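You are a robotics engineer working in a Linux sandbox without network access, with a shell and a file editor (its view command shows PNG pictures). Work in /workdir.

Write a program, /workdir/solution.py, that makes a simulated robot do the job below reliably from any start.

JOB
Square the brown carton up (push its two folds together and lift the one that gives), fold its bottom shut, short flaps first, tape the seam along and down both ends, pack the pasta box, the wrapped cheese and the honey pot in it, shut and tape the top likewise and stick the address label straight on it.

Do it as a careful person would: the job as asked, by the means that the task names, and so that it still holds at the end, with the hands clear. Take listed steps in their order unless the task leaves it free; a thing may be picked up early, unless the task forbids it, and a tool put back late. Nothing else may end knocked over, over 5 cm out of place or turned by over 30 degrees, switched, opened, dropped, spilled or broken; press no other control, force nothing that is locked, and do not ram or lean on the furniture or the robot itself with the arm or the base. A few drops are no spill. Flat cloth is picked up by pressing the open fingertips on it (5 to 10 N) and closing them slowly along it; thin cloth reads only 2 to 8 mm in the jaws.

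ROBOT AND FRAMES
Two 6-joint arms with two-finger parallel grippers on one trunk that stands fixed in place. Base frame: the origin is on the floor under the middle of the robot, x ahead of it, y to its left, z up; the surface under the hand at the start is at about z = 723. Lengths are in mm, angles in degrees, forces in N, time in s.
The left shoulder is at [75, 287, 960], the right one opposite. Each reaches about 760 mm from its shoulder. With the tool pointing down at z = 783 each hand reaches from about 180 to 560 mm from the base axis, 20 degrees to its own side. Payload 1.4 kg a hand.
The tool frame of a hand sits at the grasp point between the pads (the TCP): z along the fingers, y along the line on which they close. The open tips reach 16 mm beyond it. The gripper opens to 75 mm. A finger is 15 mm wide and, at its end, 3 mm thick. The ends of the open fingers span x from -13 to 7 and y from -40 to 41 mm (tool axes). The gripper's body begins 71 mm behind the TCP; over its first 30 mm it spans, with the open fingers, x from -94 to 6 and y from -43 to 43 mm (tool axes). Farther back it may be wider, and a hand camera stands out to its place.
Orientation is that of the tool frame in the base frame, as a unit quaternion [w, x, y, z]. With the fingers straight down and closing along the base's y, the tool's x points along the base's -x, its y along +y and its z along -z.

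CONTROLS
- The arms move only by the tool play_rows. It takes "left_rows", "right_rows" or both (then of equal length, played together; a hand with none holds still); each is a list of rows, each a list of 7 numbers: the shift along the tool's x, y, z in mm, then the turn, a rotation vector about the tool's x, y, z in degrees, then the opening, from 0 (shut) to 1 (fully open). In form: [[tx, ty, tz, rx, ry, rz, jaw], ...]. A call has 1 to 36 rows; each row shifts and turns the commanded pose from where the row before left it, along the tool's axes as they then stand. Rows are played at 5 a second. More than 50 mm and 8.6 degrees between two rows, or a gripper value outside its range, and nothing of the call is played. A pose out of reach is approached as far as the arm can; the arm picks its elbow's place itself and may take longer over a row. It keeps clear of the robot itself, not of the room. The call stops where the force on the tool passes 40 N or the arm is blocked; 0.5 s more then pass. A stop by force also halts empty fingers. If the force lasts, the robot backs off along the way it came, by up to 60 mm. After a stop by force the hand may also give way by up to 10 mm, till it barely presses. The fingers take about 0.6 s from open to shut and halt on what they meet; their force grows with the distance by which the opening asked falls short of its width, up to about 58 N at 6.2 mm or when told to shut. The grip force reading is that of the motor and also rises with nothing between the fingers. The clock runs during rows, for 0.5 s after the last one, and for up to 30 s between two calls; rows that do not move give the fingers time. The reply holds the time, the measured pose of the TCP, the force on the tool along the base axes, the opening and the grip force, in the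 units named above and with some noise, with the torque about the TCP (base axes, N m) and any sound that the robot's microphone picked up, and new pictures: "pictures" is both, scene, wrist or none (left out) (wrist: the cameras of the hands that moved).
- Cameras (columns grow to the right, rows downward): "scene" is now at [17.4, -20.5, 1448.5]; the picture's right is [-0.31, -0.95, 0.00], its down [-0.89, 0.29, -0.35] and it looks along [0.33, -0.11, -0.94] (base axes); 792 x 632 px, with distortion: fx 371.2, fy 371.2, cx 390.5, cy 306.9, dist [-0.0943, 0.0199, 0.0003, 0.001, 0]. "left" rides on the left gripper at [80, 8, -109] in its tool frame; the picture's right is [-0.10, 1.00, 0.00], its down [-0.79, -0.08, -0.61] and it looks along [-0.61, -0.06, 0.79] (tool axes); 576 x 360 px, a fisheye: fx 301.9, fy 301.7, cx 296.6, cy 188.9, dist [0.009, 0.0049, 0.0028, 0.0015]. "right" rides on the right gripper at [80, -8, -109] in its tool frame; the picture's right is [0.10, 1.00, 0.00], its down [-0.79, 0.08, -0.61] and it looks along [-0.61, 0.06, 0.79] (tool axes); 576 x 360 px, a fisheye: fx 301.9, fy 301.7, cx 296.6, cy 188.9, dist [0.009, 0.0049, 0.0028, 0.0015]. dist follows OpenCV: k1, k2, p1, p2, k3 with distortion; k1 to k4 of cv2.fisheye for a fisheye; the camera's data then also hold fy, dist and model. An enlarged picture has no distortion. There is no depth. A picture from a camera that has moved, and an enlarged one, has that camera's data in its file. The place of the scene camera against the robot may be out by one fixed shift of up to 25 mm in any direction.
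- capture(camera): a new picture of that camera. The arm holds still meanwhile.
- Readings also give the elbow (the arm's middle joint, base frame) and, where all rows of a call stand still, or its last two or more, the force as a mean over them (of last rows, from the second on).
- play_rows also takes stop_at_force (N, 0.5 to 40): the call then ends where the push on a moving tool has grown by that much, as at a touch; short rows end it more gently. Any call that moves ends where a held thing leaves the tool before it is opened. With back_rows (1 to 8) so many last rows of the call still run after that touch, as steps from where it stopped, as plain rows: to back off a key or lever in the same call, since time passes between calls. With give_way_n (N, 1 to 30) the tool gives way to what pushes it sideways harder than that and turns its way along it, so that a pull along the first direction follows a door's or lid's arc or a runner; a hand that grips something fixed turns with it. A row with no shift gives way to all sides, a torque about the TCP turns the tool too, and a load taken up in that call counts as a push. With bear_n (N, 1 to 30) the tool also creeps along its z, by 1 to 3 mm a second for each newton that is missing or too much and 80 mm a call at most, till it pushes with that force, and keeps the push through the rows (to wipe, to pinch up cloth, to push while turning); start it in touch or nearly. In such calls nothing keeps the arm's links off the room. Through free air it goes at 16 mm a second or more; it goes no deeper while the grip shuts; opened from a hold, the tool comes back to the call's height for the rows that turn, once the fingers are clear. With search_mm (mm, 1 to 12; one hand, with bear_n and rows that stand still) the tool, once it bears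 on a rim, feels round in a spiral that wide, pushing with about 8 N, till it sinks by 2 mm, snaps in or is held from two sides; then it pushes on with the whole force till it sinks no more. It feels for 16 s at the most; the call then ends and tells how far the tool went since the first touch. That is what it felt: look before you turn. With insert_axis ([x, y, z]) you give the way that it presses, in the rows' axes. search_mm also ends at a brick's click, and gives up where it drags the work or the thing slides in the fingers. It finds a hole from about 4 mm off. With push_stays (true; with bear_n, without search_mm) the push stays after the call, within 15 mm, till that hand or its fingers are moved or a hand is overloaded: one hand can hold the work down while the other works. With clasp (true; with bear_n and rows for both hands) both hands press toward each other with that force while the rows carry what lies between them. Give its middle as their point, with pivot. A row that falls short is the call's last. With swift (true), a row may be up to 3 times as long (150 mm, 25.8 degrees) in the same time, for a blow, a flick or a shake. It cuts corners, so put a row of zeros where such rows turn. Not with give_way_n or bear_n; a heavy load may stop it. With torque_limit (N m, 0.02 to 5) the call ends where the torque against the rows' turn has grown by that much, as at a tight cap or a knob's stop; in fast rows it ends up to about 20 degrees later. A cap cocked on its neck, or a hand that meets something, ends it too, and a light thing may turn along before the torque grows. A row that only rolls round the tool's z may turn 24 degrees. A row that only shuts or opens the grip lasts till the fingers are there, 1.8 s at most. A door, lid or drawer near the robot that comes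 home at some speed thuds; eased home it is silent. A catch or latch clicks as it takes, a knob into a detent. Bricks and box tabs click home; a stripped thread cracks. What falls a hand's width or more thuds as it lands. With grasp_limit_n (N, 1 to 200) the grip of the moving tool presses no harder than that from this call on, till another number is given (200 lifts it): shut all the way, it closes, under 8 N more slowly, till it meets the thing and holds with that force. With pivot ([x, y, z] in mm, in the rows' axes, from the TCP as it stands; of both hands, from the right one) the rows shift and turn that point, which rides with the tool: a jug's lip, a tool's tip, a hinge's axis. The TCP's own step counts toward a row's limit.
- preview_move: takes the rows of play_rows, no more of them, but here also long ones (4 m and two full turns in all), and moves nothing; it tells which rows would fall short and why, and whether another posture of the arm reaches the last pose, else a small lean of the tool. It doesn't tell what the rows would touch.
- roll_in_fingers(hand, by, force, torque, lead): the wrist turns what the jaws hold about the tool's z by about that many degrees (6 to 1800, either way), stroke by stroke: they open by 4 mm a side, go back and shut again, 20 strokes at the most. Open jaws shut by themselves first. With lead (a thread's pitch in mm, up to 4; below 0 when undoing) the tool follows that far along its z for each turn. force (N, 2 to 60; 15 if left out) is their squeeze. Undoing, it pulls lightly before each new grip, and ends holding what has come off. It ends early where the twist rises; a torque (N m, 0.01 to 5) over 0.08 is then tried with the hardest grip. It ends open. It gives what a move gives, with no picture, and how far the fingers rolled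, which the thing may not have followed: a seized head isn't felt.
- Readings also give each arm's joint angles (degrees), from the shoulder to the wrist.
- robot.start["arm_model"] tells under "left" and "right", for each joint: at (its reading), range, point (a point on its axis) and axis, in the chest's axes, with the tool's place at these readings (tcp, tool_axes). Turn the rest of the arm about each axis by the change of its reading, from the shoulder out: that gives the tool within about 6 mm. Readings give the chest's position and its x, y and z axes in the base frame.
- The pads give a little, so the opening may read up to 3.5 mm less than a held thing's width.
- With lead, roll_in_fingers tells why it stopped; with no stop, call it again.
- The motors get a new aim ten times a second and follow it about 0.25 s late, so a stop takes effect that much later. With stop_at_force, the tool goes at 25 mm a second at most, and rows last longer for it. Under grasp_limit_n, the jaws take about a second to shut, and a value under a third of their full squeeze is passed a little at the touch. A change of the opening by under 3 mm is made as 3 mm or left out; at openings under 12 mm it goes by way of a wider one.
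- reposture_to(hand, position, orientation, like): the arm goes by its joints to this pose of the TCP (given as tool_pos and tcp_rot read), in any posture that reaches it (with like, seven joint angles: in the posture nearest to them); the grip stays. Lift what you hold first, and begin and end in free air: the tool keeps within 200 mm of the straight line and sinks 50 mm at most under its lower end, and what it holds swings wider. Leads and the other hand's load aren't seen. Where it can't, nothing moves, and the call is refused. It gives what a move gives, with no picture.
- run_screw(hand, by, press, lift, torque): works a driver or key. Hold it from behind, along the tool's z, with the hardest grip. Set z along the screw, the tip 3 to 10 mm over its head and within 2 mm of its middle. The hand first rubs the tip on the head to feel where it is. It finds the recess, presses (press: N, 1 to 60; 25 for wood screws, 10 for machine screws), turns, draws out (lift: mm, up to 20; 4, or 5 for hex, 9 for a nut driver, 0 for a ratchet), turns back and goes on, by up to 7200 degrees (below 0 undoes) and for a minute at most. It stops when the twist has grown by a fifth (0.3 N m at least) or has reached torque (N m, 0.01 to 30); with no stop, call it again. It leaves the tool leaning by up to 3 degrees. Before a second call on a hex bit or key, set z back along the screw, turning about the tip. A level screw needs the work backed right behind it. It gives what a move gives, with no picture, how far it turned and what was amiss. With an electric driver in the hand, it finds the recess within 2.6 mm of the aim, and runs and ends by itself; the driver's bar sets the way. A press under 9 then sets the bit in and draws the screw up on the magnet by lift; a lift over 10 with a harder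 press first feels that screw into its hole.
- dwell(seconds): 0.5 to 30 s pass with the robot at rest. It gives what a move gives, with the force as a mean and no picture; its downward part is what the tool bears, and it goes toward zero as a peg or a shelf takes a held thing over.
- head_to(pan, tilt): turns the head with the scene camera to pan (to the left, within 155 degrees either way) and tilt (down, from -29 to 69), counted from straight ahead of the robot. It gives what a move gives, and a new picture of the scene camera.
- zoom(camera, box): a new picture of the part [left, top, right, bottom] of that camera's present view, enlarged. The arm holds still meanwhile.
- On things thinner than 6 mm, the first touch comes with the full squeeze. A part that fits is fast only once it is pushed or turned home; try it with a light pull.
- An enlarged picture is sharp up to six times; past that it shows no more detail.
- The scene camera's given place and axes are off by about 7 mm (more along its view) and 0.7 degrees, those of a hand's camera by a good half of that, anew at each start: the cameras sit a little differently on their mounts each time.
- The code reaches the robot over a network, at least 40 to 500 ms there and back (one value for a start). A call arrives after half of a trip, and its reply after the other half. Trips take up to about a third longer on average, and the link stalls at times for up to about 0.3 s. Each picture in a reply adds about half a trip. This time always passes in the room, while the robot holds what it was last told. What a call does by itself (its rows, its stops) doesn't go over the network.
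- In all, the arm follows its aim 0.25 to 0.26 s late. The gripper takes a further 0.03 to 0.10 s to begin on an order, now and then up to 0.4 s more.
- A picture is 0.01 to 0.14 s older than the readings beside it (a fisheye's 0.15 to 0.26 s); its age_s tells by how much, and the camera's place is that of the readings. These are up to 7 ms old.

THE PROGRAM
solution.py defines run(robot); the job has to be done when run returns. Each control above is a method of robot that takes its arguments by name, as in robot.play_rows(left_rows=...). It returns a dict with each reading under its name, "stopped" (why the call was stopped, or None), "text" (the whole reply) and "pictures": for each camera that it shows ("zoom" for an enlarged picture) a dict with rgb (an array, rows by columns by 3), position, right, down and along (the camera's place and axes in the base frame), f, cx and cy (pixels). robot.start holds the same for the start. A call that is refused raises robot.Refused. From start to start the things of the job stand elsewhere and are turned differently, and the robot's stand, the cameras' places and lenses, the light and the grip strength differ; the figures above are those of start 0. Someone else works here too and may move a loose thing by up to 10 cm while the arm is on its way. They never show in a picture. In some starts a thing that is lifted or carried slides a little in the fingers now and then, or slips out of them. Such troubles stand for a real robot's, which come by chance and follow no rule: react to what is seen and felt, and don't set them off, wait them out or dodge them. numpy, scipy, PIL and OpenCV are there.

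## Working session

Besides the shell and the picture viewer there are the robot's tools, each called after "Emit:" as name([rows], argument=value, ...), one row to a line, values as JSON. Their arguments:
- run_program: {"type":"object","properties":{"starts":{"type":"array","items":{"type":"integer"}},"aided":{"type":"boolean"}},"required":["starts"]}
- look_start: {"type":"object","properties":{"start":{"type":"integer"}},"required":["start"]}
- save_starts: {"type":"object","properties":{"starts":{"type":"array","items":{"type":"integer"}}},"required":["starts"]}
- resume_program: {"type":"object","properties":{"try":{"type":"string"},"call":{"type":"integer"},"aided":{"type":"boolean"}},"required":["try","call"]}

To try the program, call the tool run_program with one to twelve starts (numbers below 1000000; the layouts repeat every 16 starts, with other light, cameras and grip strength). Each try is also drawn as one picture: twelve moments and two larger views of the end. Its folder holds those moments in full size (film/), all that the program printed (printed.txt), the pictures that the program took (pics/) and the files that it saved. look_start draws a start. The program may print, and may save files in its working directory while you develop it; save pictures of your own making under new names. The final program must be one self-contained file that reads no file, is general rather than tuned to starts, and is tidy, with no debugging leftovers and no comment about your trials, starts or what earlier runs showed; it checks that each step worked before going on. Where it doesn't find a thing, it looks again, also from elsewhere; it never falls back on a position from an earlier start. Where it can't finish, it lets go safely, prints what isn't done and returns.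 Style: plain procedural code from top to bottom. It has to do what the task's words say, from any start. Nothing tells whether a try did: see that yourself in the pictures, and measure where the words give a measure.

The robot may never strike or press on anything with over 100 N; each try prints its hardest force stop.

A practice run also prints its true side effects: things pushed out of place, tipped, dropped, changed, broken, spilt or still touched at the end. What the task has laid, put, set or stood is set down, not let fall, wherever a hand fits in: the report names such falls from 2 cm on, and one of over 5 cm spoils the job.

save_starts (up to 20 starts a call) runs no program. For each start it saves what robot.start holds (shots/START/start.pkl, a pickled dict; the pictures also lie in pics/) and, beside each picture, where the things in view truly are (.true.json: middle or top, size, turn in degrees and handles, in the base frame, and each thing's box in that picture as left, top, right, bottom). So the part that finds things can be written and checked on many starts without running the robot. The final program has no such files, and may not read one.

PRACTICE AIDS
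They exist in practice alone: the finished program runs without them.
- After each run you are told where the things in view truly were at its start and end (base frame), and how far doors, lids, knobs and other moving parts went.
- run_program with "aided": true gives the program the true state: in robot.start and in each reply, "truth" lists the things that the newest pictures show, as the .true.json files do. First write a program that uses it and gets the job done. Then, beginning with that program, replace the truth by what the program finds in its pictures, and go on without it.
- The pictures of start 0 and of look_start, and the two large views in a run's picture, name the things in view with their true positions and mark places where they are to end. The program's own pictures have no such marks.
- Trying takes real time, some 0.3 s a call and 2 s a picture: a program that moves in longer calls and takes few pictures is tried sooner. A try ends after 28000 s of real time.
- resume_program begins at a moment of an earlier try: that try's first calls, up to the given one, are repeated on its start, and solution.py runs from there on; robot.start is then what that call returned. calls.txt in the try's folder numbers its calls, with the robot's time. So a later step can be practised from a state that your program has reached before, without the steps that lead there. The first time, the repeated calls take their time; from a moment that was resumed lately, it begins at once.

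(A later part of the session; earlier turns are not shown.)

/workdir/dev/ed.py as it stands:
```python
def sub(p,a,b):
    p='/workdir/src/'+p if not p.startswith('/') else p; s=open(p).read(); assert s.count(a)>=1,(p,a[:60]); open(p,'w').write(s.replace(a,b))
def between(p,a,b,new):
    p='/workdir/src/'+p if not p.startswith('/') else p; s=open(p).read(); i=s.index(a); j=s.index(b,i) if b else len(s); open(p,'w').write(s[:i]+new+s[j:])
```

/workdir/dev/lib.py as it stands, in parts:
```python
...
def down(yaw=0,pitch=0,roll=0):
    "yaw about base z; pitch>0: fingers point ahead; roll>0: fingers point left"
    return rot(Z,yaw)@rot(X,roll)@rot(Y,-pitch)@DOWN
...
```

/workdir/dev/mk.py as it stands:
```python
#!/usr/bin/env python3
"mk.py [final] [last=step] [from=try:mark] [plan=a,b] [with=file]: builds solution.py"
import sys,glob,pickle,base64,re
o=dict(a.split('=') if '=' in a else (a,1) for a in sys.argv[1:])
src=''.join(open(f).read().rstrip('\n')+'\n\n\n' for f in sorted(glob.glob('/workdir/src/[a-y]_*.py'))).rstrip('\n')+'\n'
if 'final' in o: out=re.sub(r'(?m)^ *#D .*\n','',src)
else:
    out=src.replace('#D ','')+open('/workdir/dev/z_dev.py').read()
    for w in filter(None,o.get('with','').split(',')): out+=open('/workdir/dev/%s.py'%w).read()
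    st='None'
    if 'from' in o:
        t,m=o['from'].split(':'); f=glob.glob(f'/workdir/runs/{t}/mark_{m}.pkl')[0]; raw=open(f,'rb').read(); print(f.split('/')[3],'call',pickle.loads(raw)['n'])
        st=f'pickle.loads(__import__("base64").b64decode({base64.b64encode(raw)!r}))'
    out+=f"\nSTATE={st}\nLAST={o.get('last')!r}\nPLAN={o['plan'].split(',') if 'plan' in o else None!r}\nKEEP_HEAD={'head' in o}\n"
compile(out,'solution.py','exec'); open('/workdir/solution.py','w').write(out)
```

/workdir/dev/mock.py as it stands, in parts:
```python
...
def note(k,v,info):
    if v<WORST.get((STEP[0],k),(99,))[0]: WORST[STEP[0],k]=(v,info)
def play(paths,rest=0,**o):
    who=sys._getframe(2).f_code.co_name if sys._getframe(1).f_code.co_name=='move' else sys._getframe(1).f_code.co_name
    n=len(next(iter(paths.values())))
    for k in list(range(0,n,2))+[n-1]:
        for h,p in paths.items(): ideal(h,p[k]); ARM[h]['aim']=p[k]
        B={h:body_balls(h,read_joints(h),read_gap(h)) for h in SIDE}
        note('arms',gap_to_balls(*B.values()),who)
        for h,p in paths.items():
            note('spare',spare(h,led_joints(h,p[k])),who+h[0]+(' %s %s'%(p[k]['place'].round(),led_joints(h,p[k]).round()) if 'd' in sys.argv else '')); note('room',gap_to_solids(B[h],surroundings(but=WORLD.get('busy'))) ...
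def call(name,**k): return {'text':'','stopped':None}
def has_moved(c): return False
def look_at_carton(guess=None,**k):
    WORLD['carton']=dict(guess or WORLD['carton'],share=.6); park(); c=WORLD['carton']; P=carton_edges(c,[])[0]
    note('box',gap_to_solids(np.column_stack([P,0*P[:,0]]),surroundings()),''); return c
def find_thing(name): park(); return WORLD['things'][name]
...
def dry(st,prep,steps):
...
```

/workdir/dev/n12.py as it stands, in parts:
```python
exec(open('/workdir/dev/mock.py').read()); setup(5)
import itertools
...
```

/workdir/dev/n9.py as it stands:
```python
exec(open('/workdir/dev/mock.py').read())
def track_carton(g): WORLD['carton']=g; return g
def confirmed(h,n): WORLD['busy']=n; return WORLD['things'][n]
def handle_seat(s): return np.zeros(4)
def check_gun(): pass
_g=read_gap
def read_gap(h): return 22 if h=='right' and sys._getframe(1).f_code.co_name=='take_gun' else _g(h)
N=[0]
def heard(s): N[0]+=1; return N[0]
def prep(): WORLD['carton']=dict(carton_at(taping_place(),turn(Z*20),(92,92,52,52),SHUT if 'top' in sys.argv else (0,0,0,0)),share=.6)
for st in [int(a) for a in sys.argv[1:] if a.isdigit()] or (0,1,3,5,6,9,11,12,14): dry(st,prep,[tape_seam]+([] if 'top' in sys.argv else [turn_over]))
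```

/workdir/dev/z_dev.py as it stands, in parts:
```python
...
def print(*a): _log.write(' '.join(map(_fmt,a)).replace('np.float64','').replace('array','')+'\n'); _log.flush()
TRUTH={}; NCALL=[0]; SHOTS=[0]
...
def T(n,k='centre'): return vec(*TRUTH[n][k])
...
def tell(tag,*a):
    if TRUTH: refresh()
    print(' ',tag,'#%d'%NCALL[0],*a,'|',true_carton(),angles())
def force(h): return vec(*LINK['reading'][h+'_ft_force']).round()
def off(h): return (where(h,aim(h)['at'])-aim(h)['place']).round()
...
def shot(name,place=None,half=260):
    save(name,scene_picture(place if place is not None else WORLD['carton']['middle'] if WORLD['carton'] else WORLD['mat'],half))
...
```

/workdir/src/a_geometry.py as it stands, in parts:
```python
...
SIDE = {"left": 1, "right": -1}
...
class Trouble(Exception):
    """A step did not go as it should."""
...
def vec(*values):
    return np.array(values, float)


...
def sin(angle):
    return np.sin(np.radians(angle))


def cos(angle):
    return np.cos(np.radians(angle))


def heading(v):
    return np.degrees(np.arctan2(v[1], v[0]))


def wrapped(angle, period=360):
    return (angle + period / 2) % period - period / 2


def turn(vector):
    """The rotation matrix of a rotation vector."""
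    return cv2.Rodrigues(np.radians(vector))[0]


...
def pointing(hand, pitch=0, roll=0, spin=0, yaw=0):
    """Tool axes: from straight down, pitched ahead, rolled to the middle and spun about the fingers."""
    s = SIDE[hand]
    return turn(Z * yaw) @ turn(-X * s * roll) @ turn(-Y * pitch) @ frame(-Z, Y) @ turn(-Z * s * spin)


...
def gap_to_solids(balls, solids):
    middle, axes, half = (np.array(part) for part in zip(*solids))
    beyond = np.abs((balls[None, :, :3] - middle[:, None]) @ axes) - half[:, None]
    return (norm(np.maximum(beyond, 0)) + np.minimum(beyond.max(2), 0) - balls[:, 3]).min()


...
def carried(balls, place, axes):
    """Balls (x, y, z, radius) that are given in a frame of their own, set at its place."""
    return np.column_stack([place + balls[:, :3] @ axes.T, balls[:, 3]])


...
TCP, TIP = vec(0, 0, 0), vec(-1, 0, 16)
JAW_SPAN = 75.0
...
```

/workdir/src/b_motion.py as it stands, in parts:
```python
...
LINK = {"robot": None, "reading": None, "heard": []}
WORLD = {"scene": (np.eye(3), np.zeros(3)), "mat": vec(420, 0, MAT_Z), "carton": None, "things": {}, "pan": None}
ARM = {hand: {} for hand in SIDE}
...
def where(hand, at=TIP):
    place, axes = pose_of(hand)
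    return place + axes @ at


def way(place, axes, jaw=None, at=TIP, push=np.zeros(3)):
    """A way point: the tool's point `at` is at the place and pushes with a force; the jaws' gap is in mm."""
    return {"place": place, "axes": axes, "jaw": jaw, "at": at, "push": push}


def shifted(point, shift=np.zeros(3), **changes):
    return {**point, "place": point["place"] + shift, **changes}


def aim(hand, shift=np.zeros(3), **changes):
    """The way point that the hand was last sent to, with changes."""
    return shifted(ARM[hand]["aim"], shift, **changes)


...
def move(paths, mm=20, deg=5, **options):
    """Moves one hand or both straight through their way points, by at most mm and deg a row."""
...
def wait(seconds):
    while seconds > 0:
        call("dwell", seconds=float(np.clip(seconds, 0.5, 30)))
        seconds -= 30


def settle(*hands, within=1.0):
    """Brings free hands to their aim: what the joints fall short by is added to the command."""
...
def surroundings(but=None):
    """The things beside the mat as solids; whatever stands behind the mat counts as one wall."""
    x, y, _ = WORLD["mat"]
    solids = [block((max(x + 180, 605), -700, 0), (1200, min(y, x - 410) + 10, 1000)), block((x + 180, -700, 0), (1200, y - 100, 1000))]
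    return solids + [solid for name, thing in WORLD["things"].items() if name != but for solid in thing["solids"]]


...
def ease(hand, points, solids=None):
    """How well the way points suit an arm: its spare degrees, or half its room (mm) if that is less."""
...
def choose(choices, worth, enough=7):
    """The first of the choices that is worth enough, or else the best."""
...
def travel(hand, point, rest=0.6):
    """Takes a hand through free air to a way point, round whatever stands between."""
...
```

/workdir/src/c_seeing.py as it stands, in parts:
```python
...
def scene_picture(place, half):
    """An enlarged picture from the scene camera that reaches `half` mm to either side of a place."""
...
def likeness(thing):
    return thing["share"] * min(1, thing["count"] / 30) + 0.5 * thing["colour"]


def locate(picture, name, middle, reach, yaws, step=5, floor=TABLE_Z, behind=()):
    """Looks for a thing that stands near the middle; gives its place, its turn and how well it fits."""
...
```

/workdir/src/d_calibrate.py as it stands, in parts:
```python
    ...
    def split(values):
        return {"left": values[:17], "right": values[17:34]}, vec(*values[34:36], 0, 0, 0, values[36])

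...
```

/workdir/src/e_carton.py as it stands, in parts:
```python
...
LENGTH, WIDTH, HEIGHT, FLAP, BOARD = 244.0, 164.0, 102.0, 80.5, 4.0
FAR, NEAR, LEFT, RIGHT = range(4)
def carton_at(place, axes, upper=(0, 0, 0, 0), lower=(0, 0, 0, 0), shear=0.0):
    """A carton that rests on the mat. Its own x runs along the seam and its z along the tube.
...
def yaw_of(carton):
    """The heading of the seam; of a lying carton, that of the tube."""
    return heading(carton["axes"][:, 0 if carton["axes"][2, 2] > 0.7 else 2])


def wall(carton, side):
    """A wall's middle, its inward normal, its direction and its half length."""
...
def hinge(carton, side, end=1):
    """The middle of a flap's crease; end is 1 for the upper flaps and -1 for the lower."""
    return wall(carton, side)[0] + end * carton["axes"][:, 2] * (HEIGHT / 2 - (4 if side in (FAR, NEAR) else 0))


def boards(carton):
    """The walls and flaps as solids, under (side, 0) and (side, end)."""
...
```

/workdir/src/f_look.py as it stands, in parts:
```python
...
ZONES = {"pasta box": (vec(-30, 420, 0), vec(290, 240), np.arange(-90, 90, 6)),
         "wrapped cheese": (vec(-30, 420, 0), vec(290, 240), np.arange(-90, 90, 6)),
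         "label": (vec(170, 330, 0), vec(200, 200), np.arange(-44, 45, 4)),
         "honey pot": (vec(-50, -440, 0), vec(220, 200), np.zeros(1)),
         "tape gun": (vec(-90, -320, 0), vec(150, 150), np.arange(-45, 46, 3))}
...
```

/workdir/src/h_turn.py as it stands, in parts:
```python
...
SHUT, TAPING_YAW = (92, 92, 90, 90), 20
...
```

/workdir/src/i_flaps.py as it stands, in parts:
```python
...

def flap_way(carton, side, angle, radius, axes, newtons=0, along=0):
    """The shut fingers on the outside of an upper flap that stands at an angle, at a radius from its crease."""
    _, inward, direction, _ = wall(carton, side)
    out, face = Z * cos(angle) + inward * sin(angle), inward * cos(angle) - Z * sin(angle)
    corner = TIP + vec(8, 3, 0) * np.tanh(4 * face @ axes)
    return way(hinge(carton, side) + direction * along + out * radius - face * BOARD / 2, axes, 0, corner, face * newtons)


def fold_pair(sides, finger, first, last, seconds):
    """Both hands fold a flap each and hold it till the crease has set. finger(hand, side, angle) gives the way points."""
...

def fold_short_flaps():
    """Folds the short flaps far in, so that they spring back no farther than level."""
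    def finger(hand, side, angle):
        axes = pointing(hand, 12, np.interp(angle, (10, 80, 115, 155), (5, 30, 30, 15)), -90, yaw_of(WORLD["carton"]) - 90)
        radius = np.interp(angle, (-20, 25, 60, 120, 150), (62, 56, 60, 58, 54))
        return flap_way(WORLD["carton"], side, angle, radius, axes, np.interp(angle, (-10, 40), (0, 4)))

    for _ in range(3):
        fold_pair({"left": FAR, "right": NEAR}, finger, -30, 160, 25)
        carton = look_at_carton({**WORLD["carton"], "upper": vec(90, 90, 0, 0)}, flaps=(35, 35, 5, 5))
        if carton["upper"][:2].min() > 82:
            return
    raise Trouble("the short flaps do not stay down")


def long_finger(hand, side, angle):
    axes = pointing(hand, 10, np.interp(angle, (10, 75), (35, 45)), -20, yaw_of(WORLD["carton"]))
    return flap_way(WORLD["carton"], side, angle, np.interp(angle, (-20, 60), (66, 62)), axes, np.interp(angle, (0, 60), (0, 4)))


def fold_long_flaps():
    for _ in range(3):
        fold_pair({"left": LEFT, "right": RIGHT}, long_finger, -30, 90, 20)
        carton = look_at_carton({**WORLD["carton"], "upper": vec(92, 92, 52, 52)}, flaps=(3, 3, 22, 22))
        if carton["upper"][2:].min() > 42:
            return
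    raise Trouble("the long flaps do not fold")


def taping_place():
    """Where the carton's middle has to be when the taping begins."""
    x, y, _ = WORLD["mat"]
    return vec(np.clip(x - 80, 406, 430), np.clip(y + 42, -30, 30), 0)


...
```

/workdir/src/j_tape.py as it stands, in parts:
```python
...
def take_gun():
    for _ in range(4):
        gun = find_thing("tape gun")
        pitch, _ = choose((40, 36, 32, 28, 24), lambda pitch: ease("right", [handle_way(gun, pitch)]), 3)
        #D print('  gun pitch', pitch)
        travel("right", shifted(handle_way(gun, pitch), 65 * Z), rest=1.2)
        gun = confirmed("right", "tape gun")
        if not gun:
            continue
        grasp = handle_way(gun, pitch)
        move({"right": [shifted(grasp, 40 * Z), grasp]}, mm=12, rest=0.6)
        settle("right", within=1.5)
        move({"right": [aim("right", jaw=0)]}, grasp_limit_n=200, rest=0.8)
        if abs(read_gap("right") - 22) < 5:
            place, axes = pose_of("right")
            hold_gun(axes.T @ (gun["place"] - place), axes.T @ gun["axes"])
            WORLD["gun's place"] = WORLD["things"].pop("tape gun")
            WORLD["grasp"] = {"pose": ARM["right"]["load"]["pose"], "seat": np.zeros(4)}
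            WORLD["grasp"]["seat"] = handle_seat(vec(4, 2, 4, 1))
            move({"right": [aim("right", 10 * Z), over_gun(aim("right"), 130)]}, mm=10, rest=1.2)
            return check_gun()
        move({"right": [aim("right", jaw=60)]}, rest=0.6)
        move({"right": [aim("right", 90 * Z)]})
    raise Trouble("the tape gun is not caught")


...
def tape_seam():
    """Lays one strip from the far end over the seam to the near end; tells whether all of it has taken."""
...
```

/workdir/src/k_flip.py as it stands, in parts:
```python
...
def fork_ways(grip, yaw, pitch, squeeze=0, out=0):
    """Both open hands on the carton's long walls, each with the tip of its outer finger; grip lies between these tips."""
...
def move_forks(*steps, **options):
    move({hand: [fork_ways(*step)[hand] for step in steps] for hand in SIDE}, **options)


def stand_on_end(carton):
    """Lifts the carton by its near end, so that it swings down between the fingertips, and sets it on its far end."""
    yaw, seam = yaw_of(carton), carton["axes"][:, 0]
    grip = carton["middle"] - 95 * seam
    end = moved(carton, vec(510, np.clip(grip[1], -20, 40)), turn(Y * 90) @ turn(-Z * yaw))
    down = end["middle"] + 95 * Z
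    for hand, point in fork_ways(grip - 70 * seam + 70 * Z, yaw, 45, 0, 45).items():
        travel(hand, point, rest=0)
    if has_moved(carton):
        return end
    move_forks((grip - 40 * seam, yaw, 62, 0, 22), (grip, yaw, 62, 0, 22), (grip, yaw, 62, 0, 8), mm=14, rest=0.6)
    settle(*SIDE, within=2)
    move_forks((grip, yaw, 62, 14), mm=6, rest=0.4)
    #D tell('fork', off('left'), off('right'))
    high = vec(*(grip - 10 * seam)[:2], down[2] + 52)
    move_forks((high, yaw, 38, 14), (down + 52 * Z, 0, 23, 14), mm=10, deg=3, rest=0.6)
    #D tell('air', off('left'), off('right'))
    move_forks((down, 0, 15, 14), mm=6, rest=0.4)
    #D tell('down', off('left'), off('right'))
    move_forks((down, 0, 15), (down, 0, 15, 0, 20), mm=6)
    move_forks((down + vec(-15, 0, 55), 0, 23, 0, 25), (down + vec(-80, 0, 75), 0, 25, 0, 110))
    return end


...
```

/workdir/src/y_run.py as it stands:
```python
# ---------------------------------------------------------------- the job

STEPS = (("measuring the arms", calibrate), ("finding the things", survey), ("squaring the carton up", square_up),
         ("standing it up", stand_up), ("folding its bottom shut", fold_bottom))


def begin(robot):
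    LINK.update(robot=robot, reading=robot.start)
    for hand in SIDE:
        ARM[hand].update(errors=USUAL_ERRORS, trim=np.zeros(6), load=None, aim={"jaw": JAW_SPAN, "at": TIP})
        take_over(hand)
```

```bash
cd /workdir && python3 - <<'EOF'
exec(open('/workdir/dev/ed.py').read())
sub('k_flip.py','fork_ways(grip - 70 * seam + 70 * Z, yaw, 45, 0, 45)','fork_ways(grip - 30 * seam + 95 * Z, yaw, 45, 0, 45)')
sub('k_flip.py','move_forks((grip - 40 * seam, yaw, 62, 0, 22), (grip, yaw, 62, 0, 22)','move_forks((grip - 15 * seam + 30 * Z, yaw, 58, 0, 26), (grip, yaw, 62, 0, 22)')
between('i_flaps.py','def flap_way','def fold_short_flaps','''def flap_way(carton, side, angle, radius, axes, newtons=0, along=0, sense=1):
    """The shut fingers on an upper flap that stands at an angle, at a radius from its crease.

    With a sense of 1 they push it shut, from outside; with -1 they push it open.
    """
    _, inward, direction, _ = wall(carton, side)
    out, face = Z * cos(angle) + inward * sin(angle), sense * (inward * cos(angle) - Z * sin(angle))
    corner = TIP + vec(8, 3, 0) * np.tanh(4 * face @ axes)
    return way(hinge(carton, side) + direction * along + out * radius - face * BOARD / 2, axes, 0, corner, face * newtons)


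def note_flap(side, angle):
    upper = WORLD["carton"]["upper"].copy()
    upper[side] = angle
    WORLD["carton"] = {**WORLD["carton"], "upper": upper}


def reach_flaps(sides, finger):
    """Brings each hand behind its flap; tells whether the carton is still there. finger(hand, side, angle) gives the way points."""
    starts = {hand: finger(hand, side, min(WORLD["carton"]["upper"][side] - 25, 20)) for hand, side in sides.items()}
    for hand, start in starts.items():
        travel(hand, shifted(start, 45 * Z + 20 * SIDE[hand] * Y, axes=turn(-12 * SIDE[hand] * X) @ start["axes"]), rest=0)
    if has_moved(WORLD["carton"]):
        return False
    move({hand: [start] for hand, start in starts.items()}, rest=0.6)
    settle(*sides, within=2.5)
    return True


def fold_flaps(sides, finger, last):
    first = min(WORLD["carton"]["upper"][side] for side in sides.values()) - 20
    move({hand: [finger(hand, side, angle) for angle in np.arange(last, first, -8)[::-1]] for hand, side in sides.items()}, mm=12, rest=0.4)
    for side in sides.values():
        note_flap(side, last)
    #D tell('fold', sides, last, off('left'), off('right'))


def leave_flaps(sides, finger, last):
    back = {hand: [shifted(finger(hand, side, angle), push=0 * Z) for angle in np.linspace(last, 40, 7)] for hand, side in sides.items()}
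    move({hand: points + [shifted(points[-1], 45 * Z + 25 * SIDE[hand] * Y)] for hand, points in back.items()}, mm=15)


def crease(sides, finger, last, seconds):
    """Folds flaps, one for each hand, and holds them till their creases have set."""
    if reach_flaps(sides, finger):
        fold_flaps(sides, finger, last)
        wait(seconds)
        leave_flaps(sides, finger, last)


''')
sub('i_flaps.py','fold_pair({"left": FAR, "right": NEAR}, finger, -30, 160, 25)','crease({"left": FAR, "right": NEAR}, finger, 160, 22)')
sub('i_flaps.py','fold_pair({"left": LEFT, "right": RIGHT}, long_finger, -30, 90, 20)','crease({"left": LEFT, "right": RIGHT}, long_finger, 90, 18)')
sub('i_flaps.py','np.interp(angle, (10, 75), (35, 45))','np.interp(angle, (-30, 10, 75), (45, 35, 45))')
EOF
cat > src/l_pack.py <<'EOF'
# ---------------------------------------------------------------- packing

FLOOR = 10 - HEIGHT / 2 - BOARD / 2
# For each of the goods: its hand, its size, its weight, how hard and how far below its top it is gripped,
# the hand's pitches, its place in the carton (along and across), and the roll that keeps the hand off the wall there.
GOODS = {"pasta box": {"hand": "left", "size": vec(110, 52, 60), "weight": 2.0, "grip": 14, "depth": 8, "pitches": (12, 16, 8), "slot": (24, -34), "roll": 12},
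         "wrapped cheese": {"hand": "left", "size": vec(100, 50, 40), "weight": 1.5, "grip": 6, "depth": 7, "pitches": (10, 7), "slot": (3, 20), "roll": 0},
         "honey pot": {"hand": "right", "size": vec(52, 52, 63), "weight": 1.5, "grip": 15, "depth": 16, "pitches": (46,), "slot": (86, 22), "roll": 0}}


def spread_flaps():
    """Bends the long flaps outward, out of the hands' way."""
    def finger(hand, side, angle):
        axes = pointing(hand, 15, np.interp(angle, (-60, 0), (14, 8)), 0, yaw_of(carton))
        return flap_way(carton, side, angle, 62, axes, np.interp(angle, (-30, 0), (4, 0)), sense=-1)

    sides = {"left": LEFT, "right": RIGHT}
    for _ in range(3):
        carton = WORLD["carton"]
        for hand, side in sides.items():
            travel(hand, shifted(finger(hand, side, 17), 50 * Z), rest=0)
        if not has_moved(carton):
            settle(*SIDE, within=3)
            move({hand: [finger(hand, side, angle) for angle in (17, 0, -15, -30, -45, -58)] for hand, side in sides.items()}, mm=12)
            #D tell('spread', off('left'), off('right'))
            wait(10)
            move({hand: [shifted(finger(hand, side, angle), up * Z, push=0 * Z) for angle, up in ((-40, 0), (-10, 5), (-10, 60))] for hand, side in sides.items()}, mm=15)
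        if look_at_carton({**carton, "upper": vec(0, 0, -30, -30)}, flaps=(4, 4, 15, 15))["upper"][2:].max() < -20:
            return
    raise Trouble("the long flaps do not stay apart")


def grasp_way(name, thing, yaw, pitch, roll):
    goods = GOODS[name]
    return way(thing["place"] + Z * (goods["size"][2] - goods["depth"]), pointing(goods["hand"], pitch, roll, 0, yaw), JAW_SPAN, TCP)


def best_grasp(name, thing):
    """The heading, pitch and roll that give the hand most room at a thing."""
    hand, (length, width, _) = GOODS[name]["hand"], GOODS[name]["size"]
    yaws = thing["yaw"] + vec(-180, 0, 180) if length > width else np.arange(-105, 46, 15)
    solids = surroundings(but=name) + list(boards(WORLD["carton"]).values())
    choices = [(yaw, pitch, roll) for roll in (0, 8, -8, 16, -16) for pitch in GOODS[name]["pitches"] for yaw in sorted(yaws, key=abs)]
    return choose(choices, lambda c: ease(hand, [shifted(grasp_way(name, thing, *c), up * Z) for up in (0, 70)], solids) - abs(c[2]) / 8, 6)


def pick_up(name):
    """Takes one of the goods from the table; tells whether it is in the hand."""
    goods, thing = GOODS[name], find_thing(name)
    hand, (length, width, height) = goods["hand"], goods["size"]
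    (yaw, pitch, roll), worth = best_grasp(name, thing)
    #D print('  grasp', name, yaw, pitch, roll, worth)
    travel(hand, shifted(grasp_way(name, thing, yaw, pitch, roll), 70 * Z), rest=1.2)
    thing = confirmed(hand, name)
    if not thing:
        return False
    grasp = grasp_way(name, thing, yaw, pitch, roll)
    move({hand: [shifted(grasp, 32 * Z)]}, mm=12, rest=0.4)
    settle(hand, within=1.5)
    move({hand: [grasp]}, mm=8, rest=0.4)
    settle(hand, within=2)
    move({hand: [aim(hand, jaw=0)]}, grasp_limit_n=goods["grip"], rest=1.2)
    #D tell('grip', read_gap(hand), off(hand), LINK['reading'][hand + '_finger_force'])
    if abs(read_gap(hand) - width + 1) > 5:
        move({hand: [aim(hand, jaw=JAW_SPAN)]}, rest=0.8)
        move({hand: [aim(hand, 80 * Z)]}, mm=12)
        return False
    own = pointing(hand, pitch).T
    foot = own @ (turn(-Z * yaw) @ (thing["place"] - where(hand, TCP)) * (1, 0, 1))
    balls = np.array([(x, 0, z, 27) for x in np.linspace(-1, 1, 4) * (length / 2 - 22) for z in (22, height - 22)])
    ARM[hand]["load"] = {"weight": goods["weight"], "middle": foot + own @ Z * height / 2, "balls": carried(balls, foot, own),
                         "pose": (foot, own), "up": Z @ own.T}
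    del WORLD["things"][name]
    move({hand: [aim(hand, 10 * Z), aim(hand, 80 * Z)]}, mm=10, rest=0.4)
    return True


def slot_way(name, up=0, back=0):
    """The hand with one of the goods over its place on the carton's floor."""
    goods, carton = GOODS[name], WORLD["carton"]
    foot, own = ARM[goods["hand"]]["load"]["pose"]
    place = vec(*goods["slot"], FLOOR) + vec(-back, 0, up + goods["size"][1] / 2 * abs(sin(goods["roll"])))
    tilt = turn(-X * SIDE[goods["hand"]] * goods["roll"])
    return way(carton["middle"] + carton["axes"] @ place, carton["axes"] @ tilt @ own.T, 0, foot)


def put_in(name):
    hand, back = GOODS[name]["hand"], max(GOODS[name]["slot"][0] - 60, 0)
    path = [slot_way(name, 185, back), slot_way(name, 100, back), slot_way(name, 70)]
    travel(hand, path[0])
    track_carton(WORLD["carton"])
    path = [slot_way(name, 185, back), slot_way(name, 100, back), slot_way(name, 70)]
    move({hand: path[1:]}, mm=14, rest=0.4)
    settle(hand, within=1.5)
    move({hand: [slot_way(name, 12)]}, mm=9, rest=0.4)
    settle(hand, within=2.5)
    move({hand: [slot_way(name, -1)]}, mm=4, rest=0.4)
    ARM[hand]["load"], jaw = None, GOODS[name]["size"][1] + 9
    move({hand: [aim(hand)]}, rest=0.2)
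    #D tell('low', off(hand), force(hand), read_gap(hand), in_carton(name))
    move({hand: [aim(hand, jaw=jaw)]}, rest=0.8)
    move({hand: [shifted(aim(hand), point["place"] - aim(hand)["place"]) for point in path[::-1]]}, mm=14)


def seen_inside(name):
    """One of the goods as it lies in the carton, or nothing if it isn't seen near its place there."""
    carton = look_at_carton(flaps=(4, 4, 6, 6))
    slot = carton["middle"] + carton["axes"] @ vec(*GOODS[name]["slot"], FLOOR)
    yaws = yaw_of(carton) + np.arange(-18, 19, 6) if len(ZONES[name][2]) > 1 else [0]
    thing = locate(scene_picture(slot + 50 * Z, 140), name, slot, 36, yaws, 4, slot[2], boards(carton).values())
    #D print('  inside', name, (thing['place'] - carton['middle']) @ carton['axes'], thing['yaw'] - yaw_of(carton), '%.2f %.2f' % (thing['share'], thing['colour']), thing['count'], in_carton(name)); shot('in', slot, 170)
    return thing if likeness(thing) > 0.5 else None


def push_to_wall(pasta):
    """Slides the pasta box against the right wall, which leaves room for the fingers beside it."""
    carton = WORLD["carton"]
    along, across, _ = (pasta["place"] - carton["middle"]) @ carton["axes"]

    def finger(across, up, newtons=0):
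        place = carton["middle"] + carton["axes"] @ vec(np.clip(along, 12, 32), across, FLOOR + up)
        return way(place, pointing("left", 12, 14, 0, yaw_of(carton)), 0, vec(-1, -3, 16), -newtons * carton["axes"][:, 1])

    travel("left", finger(across + 44, 190))
    move({"left": [finger(across + 44, 18)]}, mm=16, rest=0.4)
    move({"left": [finger(-27, 18, 2)]}, mm=6, rest=0.4)
    #D tell('pushed', off('left'), in_carton('pasta box'))
    move({"left": [finger(-8, 25), finger(0, 190)]}, mm=16)


def pack_one(name):
    for _ in range(4):
        if pick_up(name):
            put_in(name)
            thing = seen_inside(name)
            if thing:
                return thing
    raise Trouble(f"the {name} does not get into the carton")


def pack():
    spread_flaps()
    push_to_wall(pack_one("pasta box"))
    pack_one("wrapped cheese")
    pack_one("honey pot")
EOF
cat > src/m_top.py <<'EOF'
# ---------------------------------------------------------------- shutting the top

def fold_near_flap():
    """The near flap has room in front of the goods to be folded far in, so that it stays down."""
    def finger(hand, side, angle):
        radius = np.interp(angle, (-20, 25, 60, 120, 150), (64, 58, 60, 58, 54))
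        axes = pointing(hand, np.interp(angle, (110, 155), (14, 8)), 8, 0, yaw_of(WORLD["carton"]))
        return flap_way(WORLD["carton"], side, angle, radius, axes, np.interp(angle, (-10, 40), (0, 4)))

    for _ in range(3):
        before = WORLD["carton"]["upper"]
        crease({"right": NEAR}, finger, 158, 22)
        if look_at_carton({**WORLD["carton"], "upper": vec(before[FAR], 90, *before[2:])}, flaps=(5, 35, 6, 6))["upper"][NEAR] > 82:
            return
    raise Trouble("the near flap does not stay down")


def top_finger(hand, side, angle):
    if side != FAR:
        return long_finger(hand, side, angle)
    axes = pointing(hand, np.interp(angle, (20, 90), (30, 18)), np.interp(angle, (20, 80), (22, 10)), 0, yaw_of(WORLD["carton"]))
    return flap_way(WORLD["carton"], side, angle, np.interp(angle, (-20, 40), (68, 58)), axes, np.interp(angle, (-10, 40), (0, 4)), -33)


def fold_top():
    """The goods keep the far flap from being folded far in, so one hand holds it down till a long flap lies on it."""
    fold_near_flap()
    for _ in range(3):
        if reach_flaps({"right": FAR, "left": LEFT}, top_finger):
            fold_flaps({"right": FAR}, top_finger, 96)
            wait(8)
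            fold_flaps({"left": LEFT}, top_finger, 90)
            move({"right": [aim("right", 25 * Z, push=0 * Z), aim("right", 110 * Z, push=0 * Z)]}, mm=15)
            if reach_flaps({"right": RIGHT}, top_finger):
                fold_flaps({"right": RIGHT}, top_finger, 90)
                wait(18)
                leave_flaps({"right": RIGHT}, top_finger, 90)
            leave_flaps({"left": LEFT}, top_finger, 90)
        if look_at_carton({**WORLD["carton"], "upper": vec(88, 92, 52, 52)}, flaps=(8, 3, 22, 22))["upper"][2:].min() > 42:
            return
    raise Trouble("the top flaps do not fold")
EOF
cat >> dev/z_dev.py <<'EOF'
def in_carton(name):
    try:
        P=[T(f'{k} {e} flap','pivot') for k in('front','back') for e in('bottom','top')]; yaw=wrapped(heading(T('front bottom flap','axis')),180); e=TRUTH[name]
        return 'true',((vec(*e['centre'])-np.mean(P,0))@turn(Z*yaw)).round(),round(wrapped(e['yaw']-yaw,180)),e.get('tilt')
    except KeyError: return '?'
EOF
cat > dev/n13.py <<'EOF'
exec(open('/workdir/dev/n9.py').read().split('def prep')[0])
def read_gap(h):
    f=sys._getframe(1); return f.f_locals['width'] if f.f_code.co_name=='pick_up' else _g(h)
def seen_inside(name):
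    c=look_at_carton(); return {'place':c['middle']+c['axes']@vec(*GOODS[name]['slot'],FLOOR)}
_b=best_grasp
def best_grasp(n,t):
    r=_b(n,t)
    if r[1]<4: print('  ',n,np.round(r[0]),round(r[1]))
    return r
def prep(): WORLD['carton']=dict(carton_at(taping_place(),turn(Z*20),lower=SHUT),share=.6)
for st in [int(a) for a in sys.argv[1:] if a.isdigit()] or range(16): dry(st,prep,[pack,fold_top])
EOF
python3 dev/n9.py d 0 5 9 | cut -c1-300; timeout 500 python3 dev/n13.py d 0 1 3 5 9 12 | cut -c1-330
```

```text
0 tape_seam:spare -4 put_gun_backr [ 265. -437.  720.] [-32.  19. 145.  -5.  78. -30.]; tape_seam:room -4 take_gunr;
5 tape_seam:room -2 travelr;
9 tape_seam:room 1 put_gun_backr; turn_over:spare 2 travell [ 152.   86. 1039.] [ 17. -43. 144.  40.   8. -48.];
   wrapped cheese [-147.   10.   16.] -7
0 pack:spare -6 pick_upl [230. 200. 763.] [  39.   20.  138.   40.   85. -108.]; fold_top:spare 2 travelr [ 487. -252. 1382.] [  1.  11.  28.  55.  76. -10.]; fold_top:room -37 reach_flapsr;
1 pack:spare 3 travell [402.  -3. 918.] [40. 47. 43. 85. 98. 59.]; fold_top:room -20 reach_flapsr;
3 fold_top:spare -12 reach_flapsr [585.  38. 914.] [25. 71. 14. 58. 67. 20.];
5 fold_top:spare -3 fold_topr [478.  18. 929.] [34. 59. 23. 78. 85. 17.]; fold_top:room -20 reach_flapsr;
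9 pack:spare 1 travell [ 564.  204. 1019.] [ 8. 47. 26. 78. 87. 19.]; fold_top:spare -12 reach_flapsr [585.  38. 914.] [25. 71. 14. 58. 67. 20.];
12 fold_top:spare -12 reach_flapsr [585.  35. 914.] [24. 71. 14. 58. 67. 20.];
```

```bash
cd /workdir && python3 - <<'EOF'
exec(open('/workdir/dev/ed.py').read())
sub('j_tape.py','(40, 36, 32, 28, 24)','range(40, 14, -5)')
sub('m_top.py','np.interp(angle, (20, 90), (30, 18)), np.interp(angle, (20, 80), (22, 10))','np.interp(angle, (-10, 90), (42, 18)), np.interp(angle, (20, 80), (22, 10))')
sub('m_top.py','np.interp(angle, (-20, 40), (68, 58))','np.interp(angle, (-20, 40), (70, 58))')
sub('m_top.py','''aim("right", 110 * Z, push=0 * Z)]}''','''shifted(top_finger("right", FAR, 30), 60 * Z - 50 * X, push=0 * Z)]}''')
sub('i_flaps.py','["upper"][side] - 25, 20)','["upper"][side] - 22, 20)')
sub('l_pack.py','"pitches": (12, 16, 8)','"pitches": (12, 18, 6, 0)')
sub('l_pack.py','"pitches": (10, 7)','"pitches": (10, 5, 0, -5)')
sub('l_pack.py','"pitches": (46,)','"pitches": (46, 40)')
between('l_pack.py','def slot_way','def put_in','''def slot_way(name, up=0, back=0):
    """The hand with one of the goods over its place on the carton's floor. The thing may tilt a little for the hand's sake."""
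    goods, carton = GOODS[name], WORLD["carton"]
    foot, own = ARM[goods["hand"]]["load"]["pose"]
    pitch = np.clip(goods["pitches"][0] - np.degrees(np.arcsin(own[2, 0])), -8, 8)
    tilt = turn(-X * SIDE[goods["hand"]] * goods["roll"]) @ turn(-Y * pitch)
    place = vec(*goods["slot"], FLOOR) + vec(-back, 0, up + np.abs(tilt[2, :2]) @ goods["size"][:2] / 2)
    return way(carton["middle"] + carton["axes"] @ place, carton["axes"] @ tilt @ own.T, 0, foot)


''')
sub('l_pack.py','''    path = [slot_way(name, 185, back), slot_way(name, 100, back), slot_way(name, 70)]
    travel(hand, path[0])
''','''    travel(hand, slot_way(name, 185, back))
''')
sub('l_pack.py',"for roll in (0, 8, -8, 16, -16)","for roll in (0, 8, -8, 16, -16, 24, -24)")
sub('l_pack.py','- abs(c[2]) / 8, 6)','- abs(c[2]) / 8, 5)')
EOF
(timeout 550 python3 dev/n13.py d 0 1 2 3 4 5 6 7 > /tmp/a.txt &  timeout 550 python3 dev/n13.py d 8 9 10 11 12 13 14 15 > /tmp/b.txt; wait); cat /tmp/a.txt /tmp/b.txt | cut -c1-260
```

```text
   wrapped cheese [ 33.  -5. -24.] 2
0 pack:spare -14 travell [402. -10. 925.] [ 39.  60.  16. 102.  92.  59.]; fold_top:room -34 reach_flapsr;
1 pack:spare 3 travell [402.  -3. 918.] [40. 47. 43. 85. 98. 59.]; fold_top:room 2 reach_flapsr;
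2
3
4 pack:spare 3 travell [402.  -3. 918.] [40. 47. 43. 85. 98. 59.]; fold_top:room 2 reach_flapsr;
5 fold_top:room 2 reach_flapsr;
6 fold_top:room 2 reach_flapsr;
7 pack:spare 3 travell [402.  47. 925.] [33. 41. 53. 85. 92. 53.]; fold_top:room 2 reach_flapsr;
8
9 pack:spare 1 travell [ 564.  204. 1019.] [ 8. 47. 26. 78. 87. 19.];
10
11 fold_top:room -13 reach_flapsr;
12
   pasta box [-92.   0. -16.] 2
13 pack:room 6 pick_upl;
14 pack:room -9 pick_upl; fold_top:room 2 reach_flapsr;
15 fold_top:room 2 reach_flapsr;
```

```bash
cd /workdir && python3 - <<'EOF'
exec(open('/workdir/dev/ed.py').read())
sub('l_pack.py','own[2, 0])), -8, 8)','own[2, 0])), -8, 8) + np.interp(up, (100, 185), (0, 12))')
sub('/workdir/dev/mock.py',"note('room',gap_to_solids(B[h],surroundings(but=WORLD.get('busy'))),who+h[0])","S=surroundings(but=WORLD.get('busy')); g=gap_to_solids(B[h],S); note('room',g,who+h[0]+(' %s %s'%(min(S,key=lambda s:gap_to_solids(B[h],[s]))[0].round(),min(B[h],key=lambda b:gap_to_solids(b[None],S)).round()) if 'd' in sys.argv and g<5 else ''))")
EOF
timeout 550 python3 dev/n13.py d 0 11 14 | cut -c1-300
```

```text
   wrapped cheese [ 33.  -5. -24.] 2
0 pack:spare -16 put_inl [402. -10. 935.] [ 39.  61.  14. 104.  92.  59.]; fold_top:room -34 reach_flapsr [ 870. -458.  500.] [ 547. -270. 1004.   38.];
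11 fold_top:room -13 reach_flapsr [ 895. -358.  500.] [595. -27. 995.   8.];
14 pack:room -9 pick_upl [486. 300. 793.] [455. 327. 792.  27.]; fold_top:room 2 reach_flapsr [ 902. -352.  500.] [595. -30. 995.   8.];
```

```bash
cd /workdir && python3 - <<'EOF'
exec(open('/workdir/dev/ed.py').read())
sub('l_pack.py','''    pitch = np.clip(goods["pitches"][0] - np.degrees(np.arcsin(own[2, 0])), -8, 8) + np.interp(up, (100, 185), (0, 12))
    tilt = turn(-X * SIDE[goods["hand"]] * goods["roll"]) @ turn(-Y * pitch)''','''    pitch, aloft = np.clip(goods["pitches"][0] - np.degrees(np.arcsin(own[2, 0])), -8, 8), np.interp(up, (70, 185), (0, 14))
    tilt = turn(-X * SIDE[goods["hand"]] * (goods["roll"] + aloft)) @ turn(-Y * (pitch + aloft / 2))''')
sub('l_pack.py','''    move({hand: [aim(hand, 10 * Z), aim(hand, 80 * Z)]}, mm=10, rest=0.4)''','''    lifts = [[aim(hand, aside + up * Z) for up in (8, 45, 80)] for aside in (0 * X, -15 * X, 15 * X, -15 * Y, 15 * Y)]
    move({hand: [aim(hand, 8 * Z)] + choose(lifts, lambda lift: ease(hand, lift, surroundings()), 3)[0]}, mm=10, rest=0.4)''')
sub('l_pack.py','''    move({hand: [shifted(aim(hand), point["place"] - aim(hand)["place"]) for point in path[::-1]]}, mm=14)''','''    move({hand: [{**point, "jaw": jaw} for point in path[::-1]]}, mm=14)''')
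sub('i_flaps.py','pointing(hand, 10, np.interp(angle, (-30, 10, 75), (45, 35, 45))','pointing(hand, 16 - 6 * SIDE[hand], np.interp(angle, (10, 75), (35, 45))')
sub('y_run.py','("folding its bottom shut", fold_bottom))','''("folding its bottom shut", fold_bottom), ("taping its bottom", tape_bottom),
         ("turning it over", turn_over), ("packing it", pack), ("folding its top shut", fold_top), ("taping its top", tape_top))''')
open('/workdir/src/j_tape.py','a').write('''

def tape_bottom():
    if not tape_seam():
        raise Trouble("the tape has not taken")


def tape_top():
    tape_bottom()
''')
EOF
timeout 550 python3 dev/n13.py d 0 1 14 | cut -c1-300; python3 dev/mk.py
```

```text
   wrapped cheese [ 33.  -5. -24.] 2
0
1 fold_top:room 2 reach_flapsr [ 902. -378.  500.] [595. -80. 995.   8.];
14 pack:room 5 pick_upl [486. 300. 793.] [455. 327. 766.  27.]; fold_top:room 2 reach_flapsr [ 902. -352.  500.] [595. -30. 995.   8.];
```

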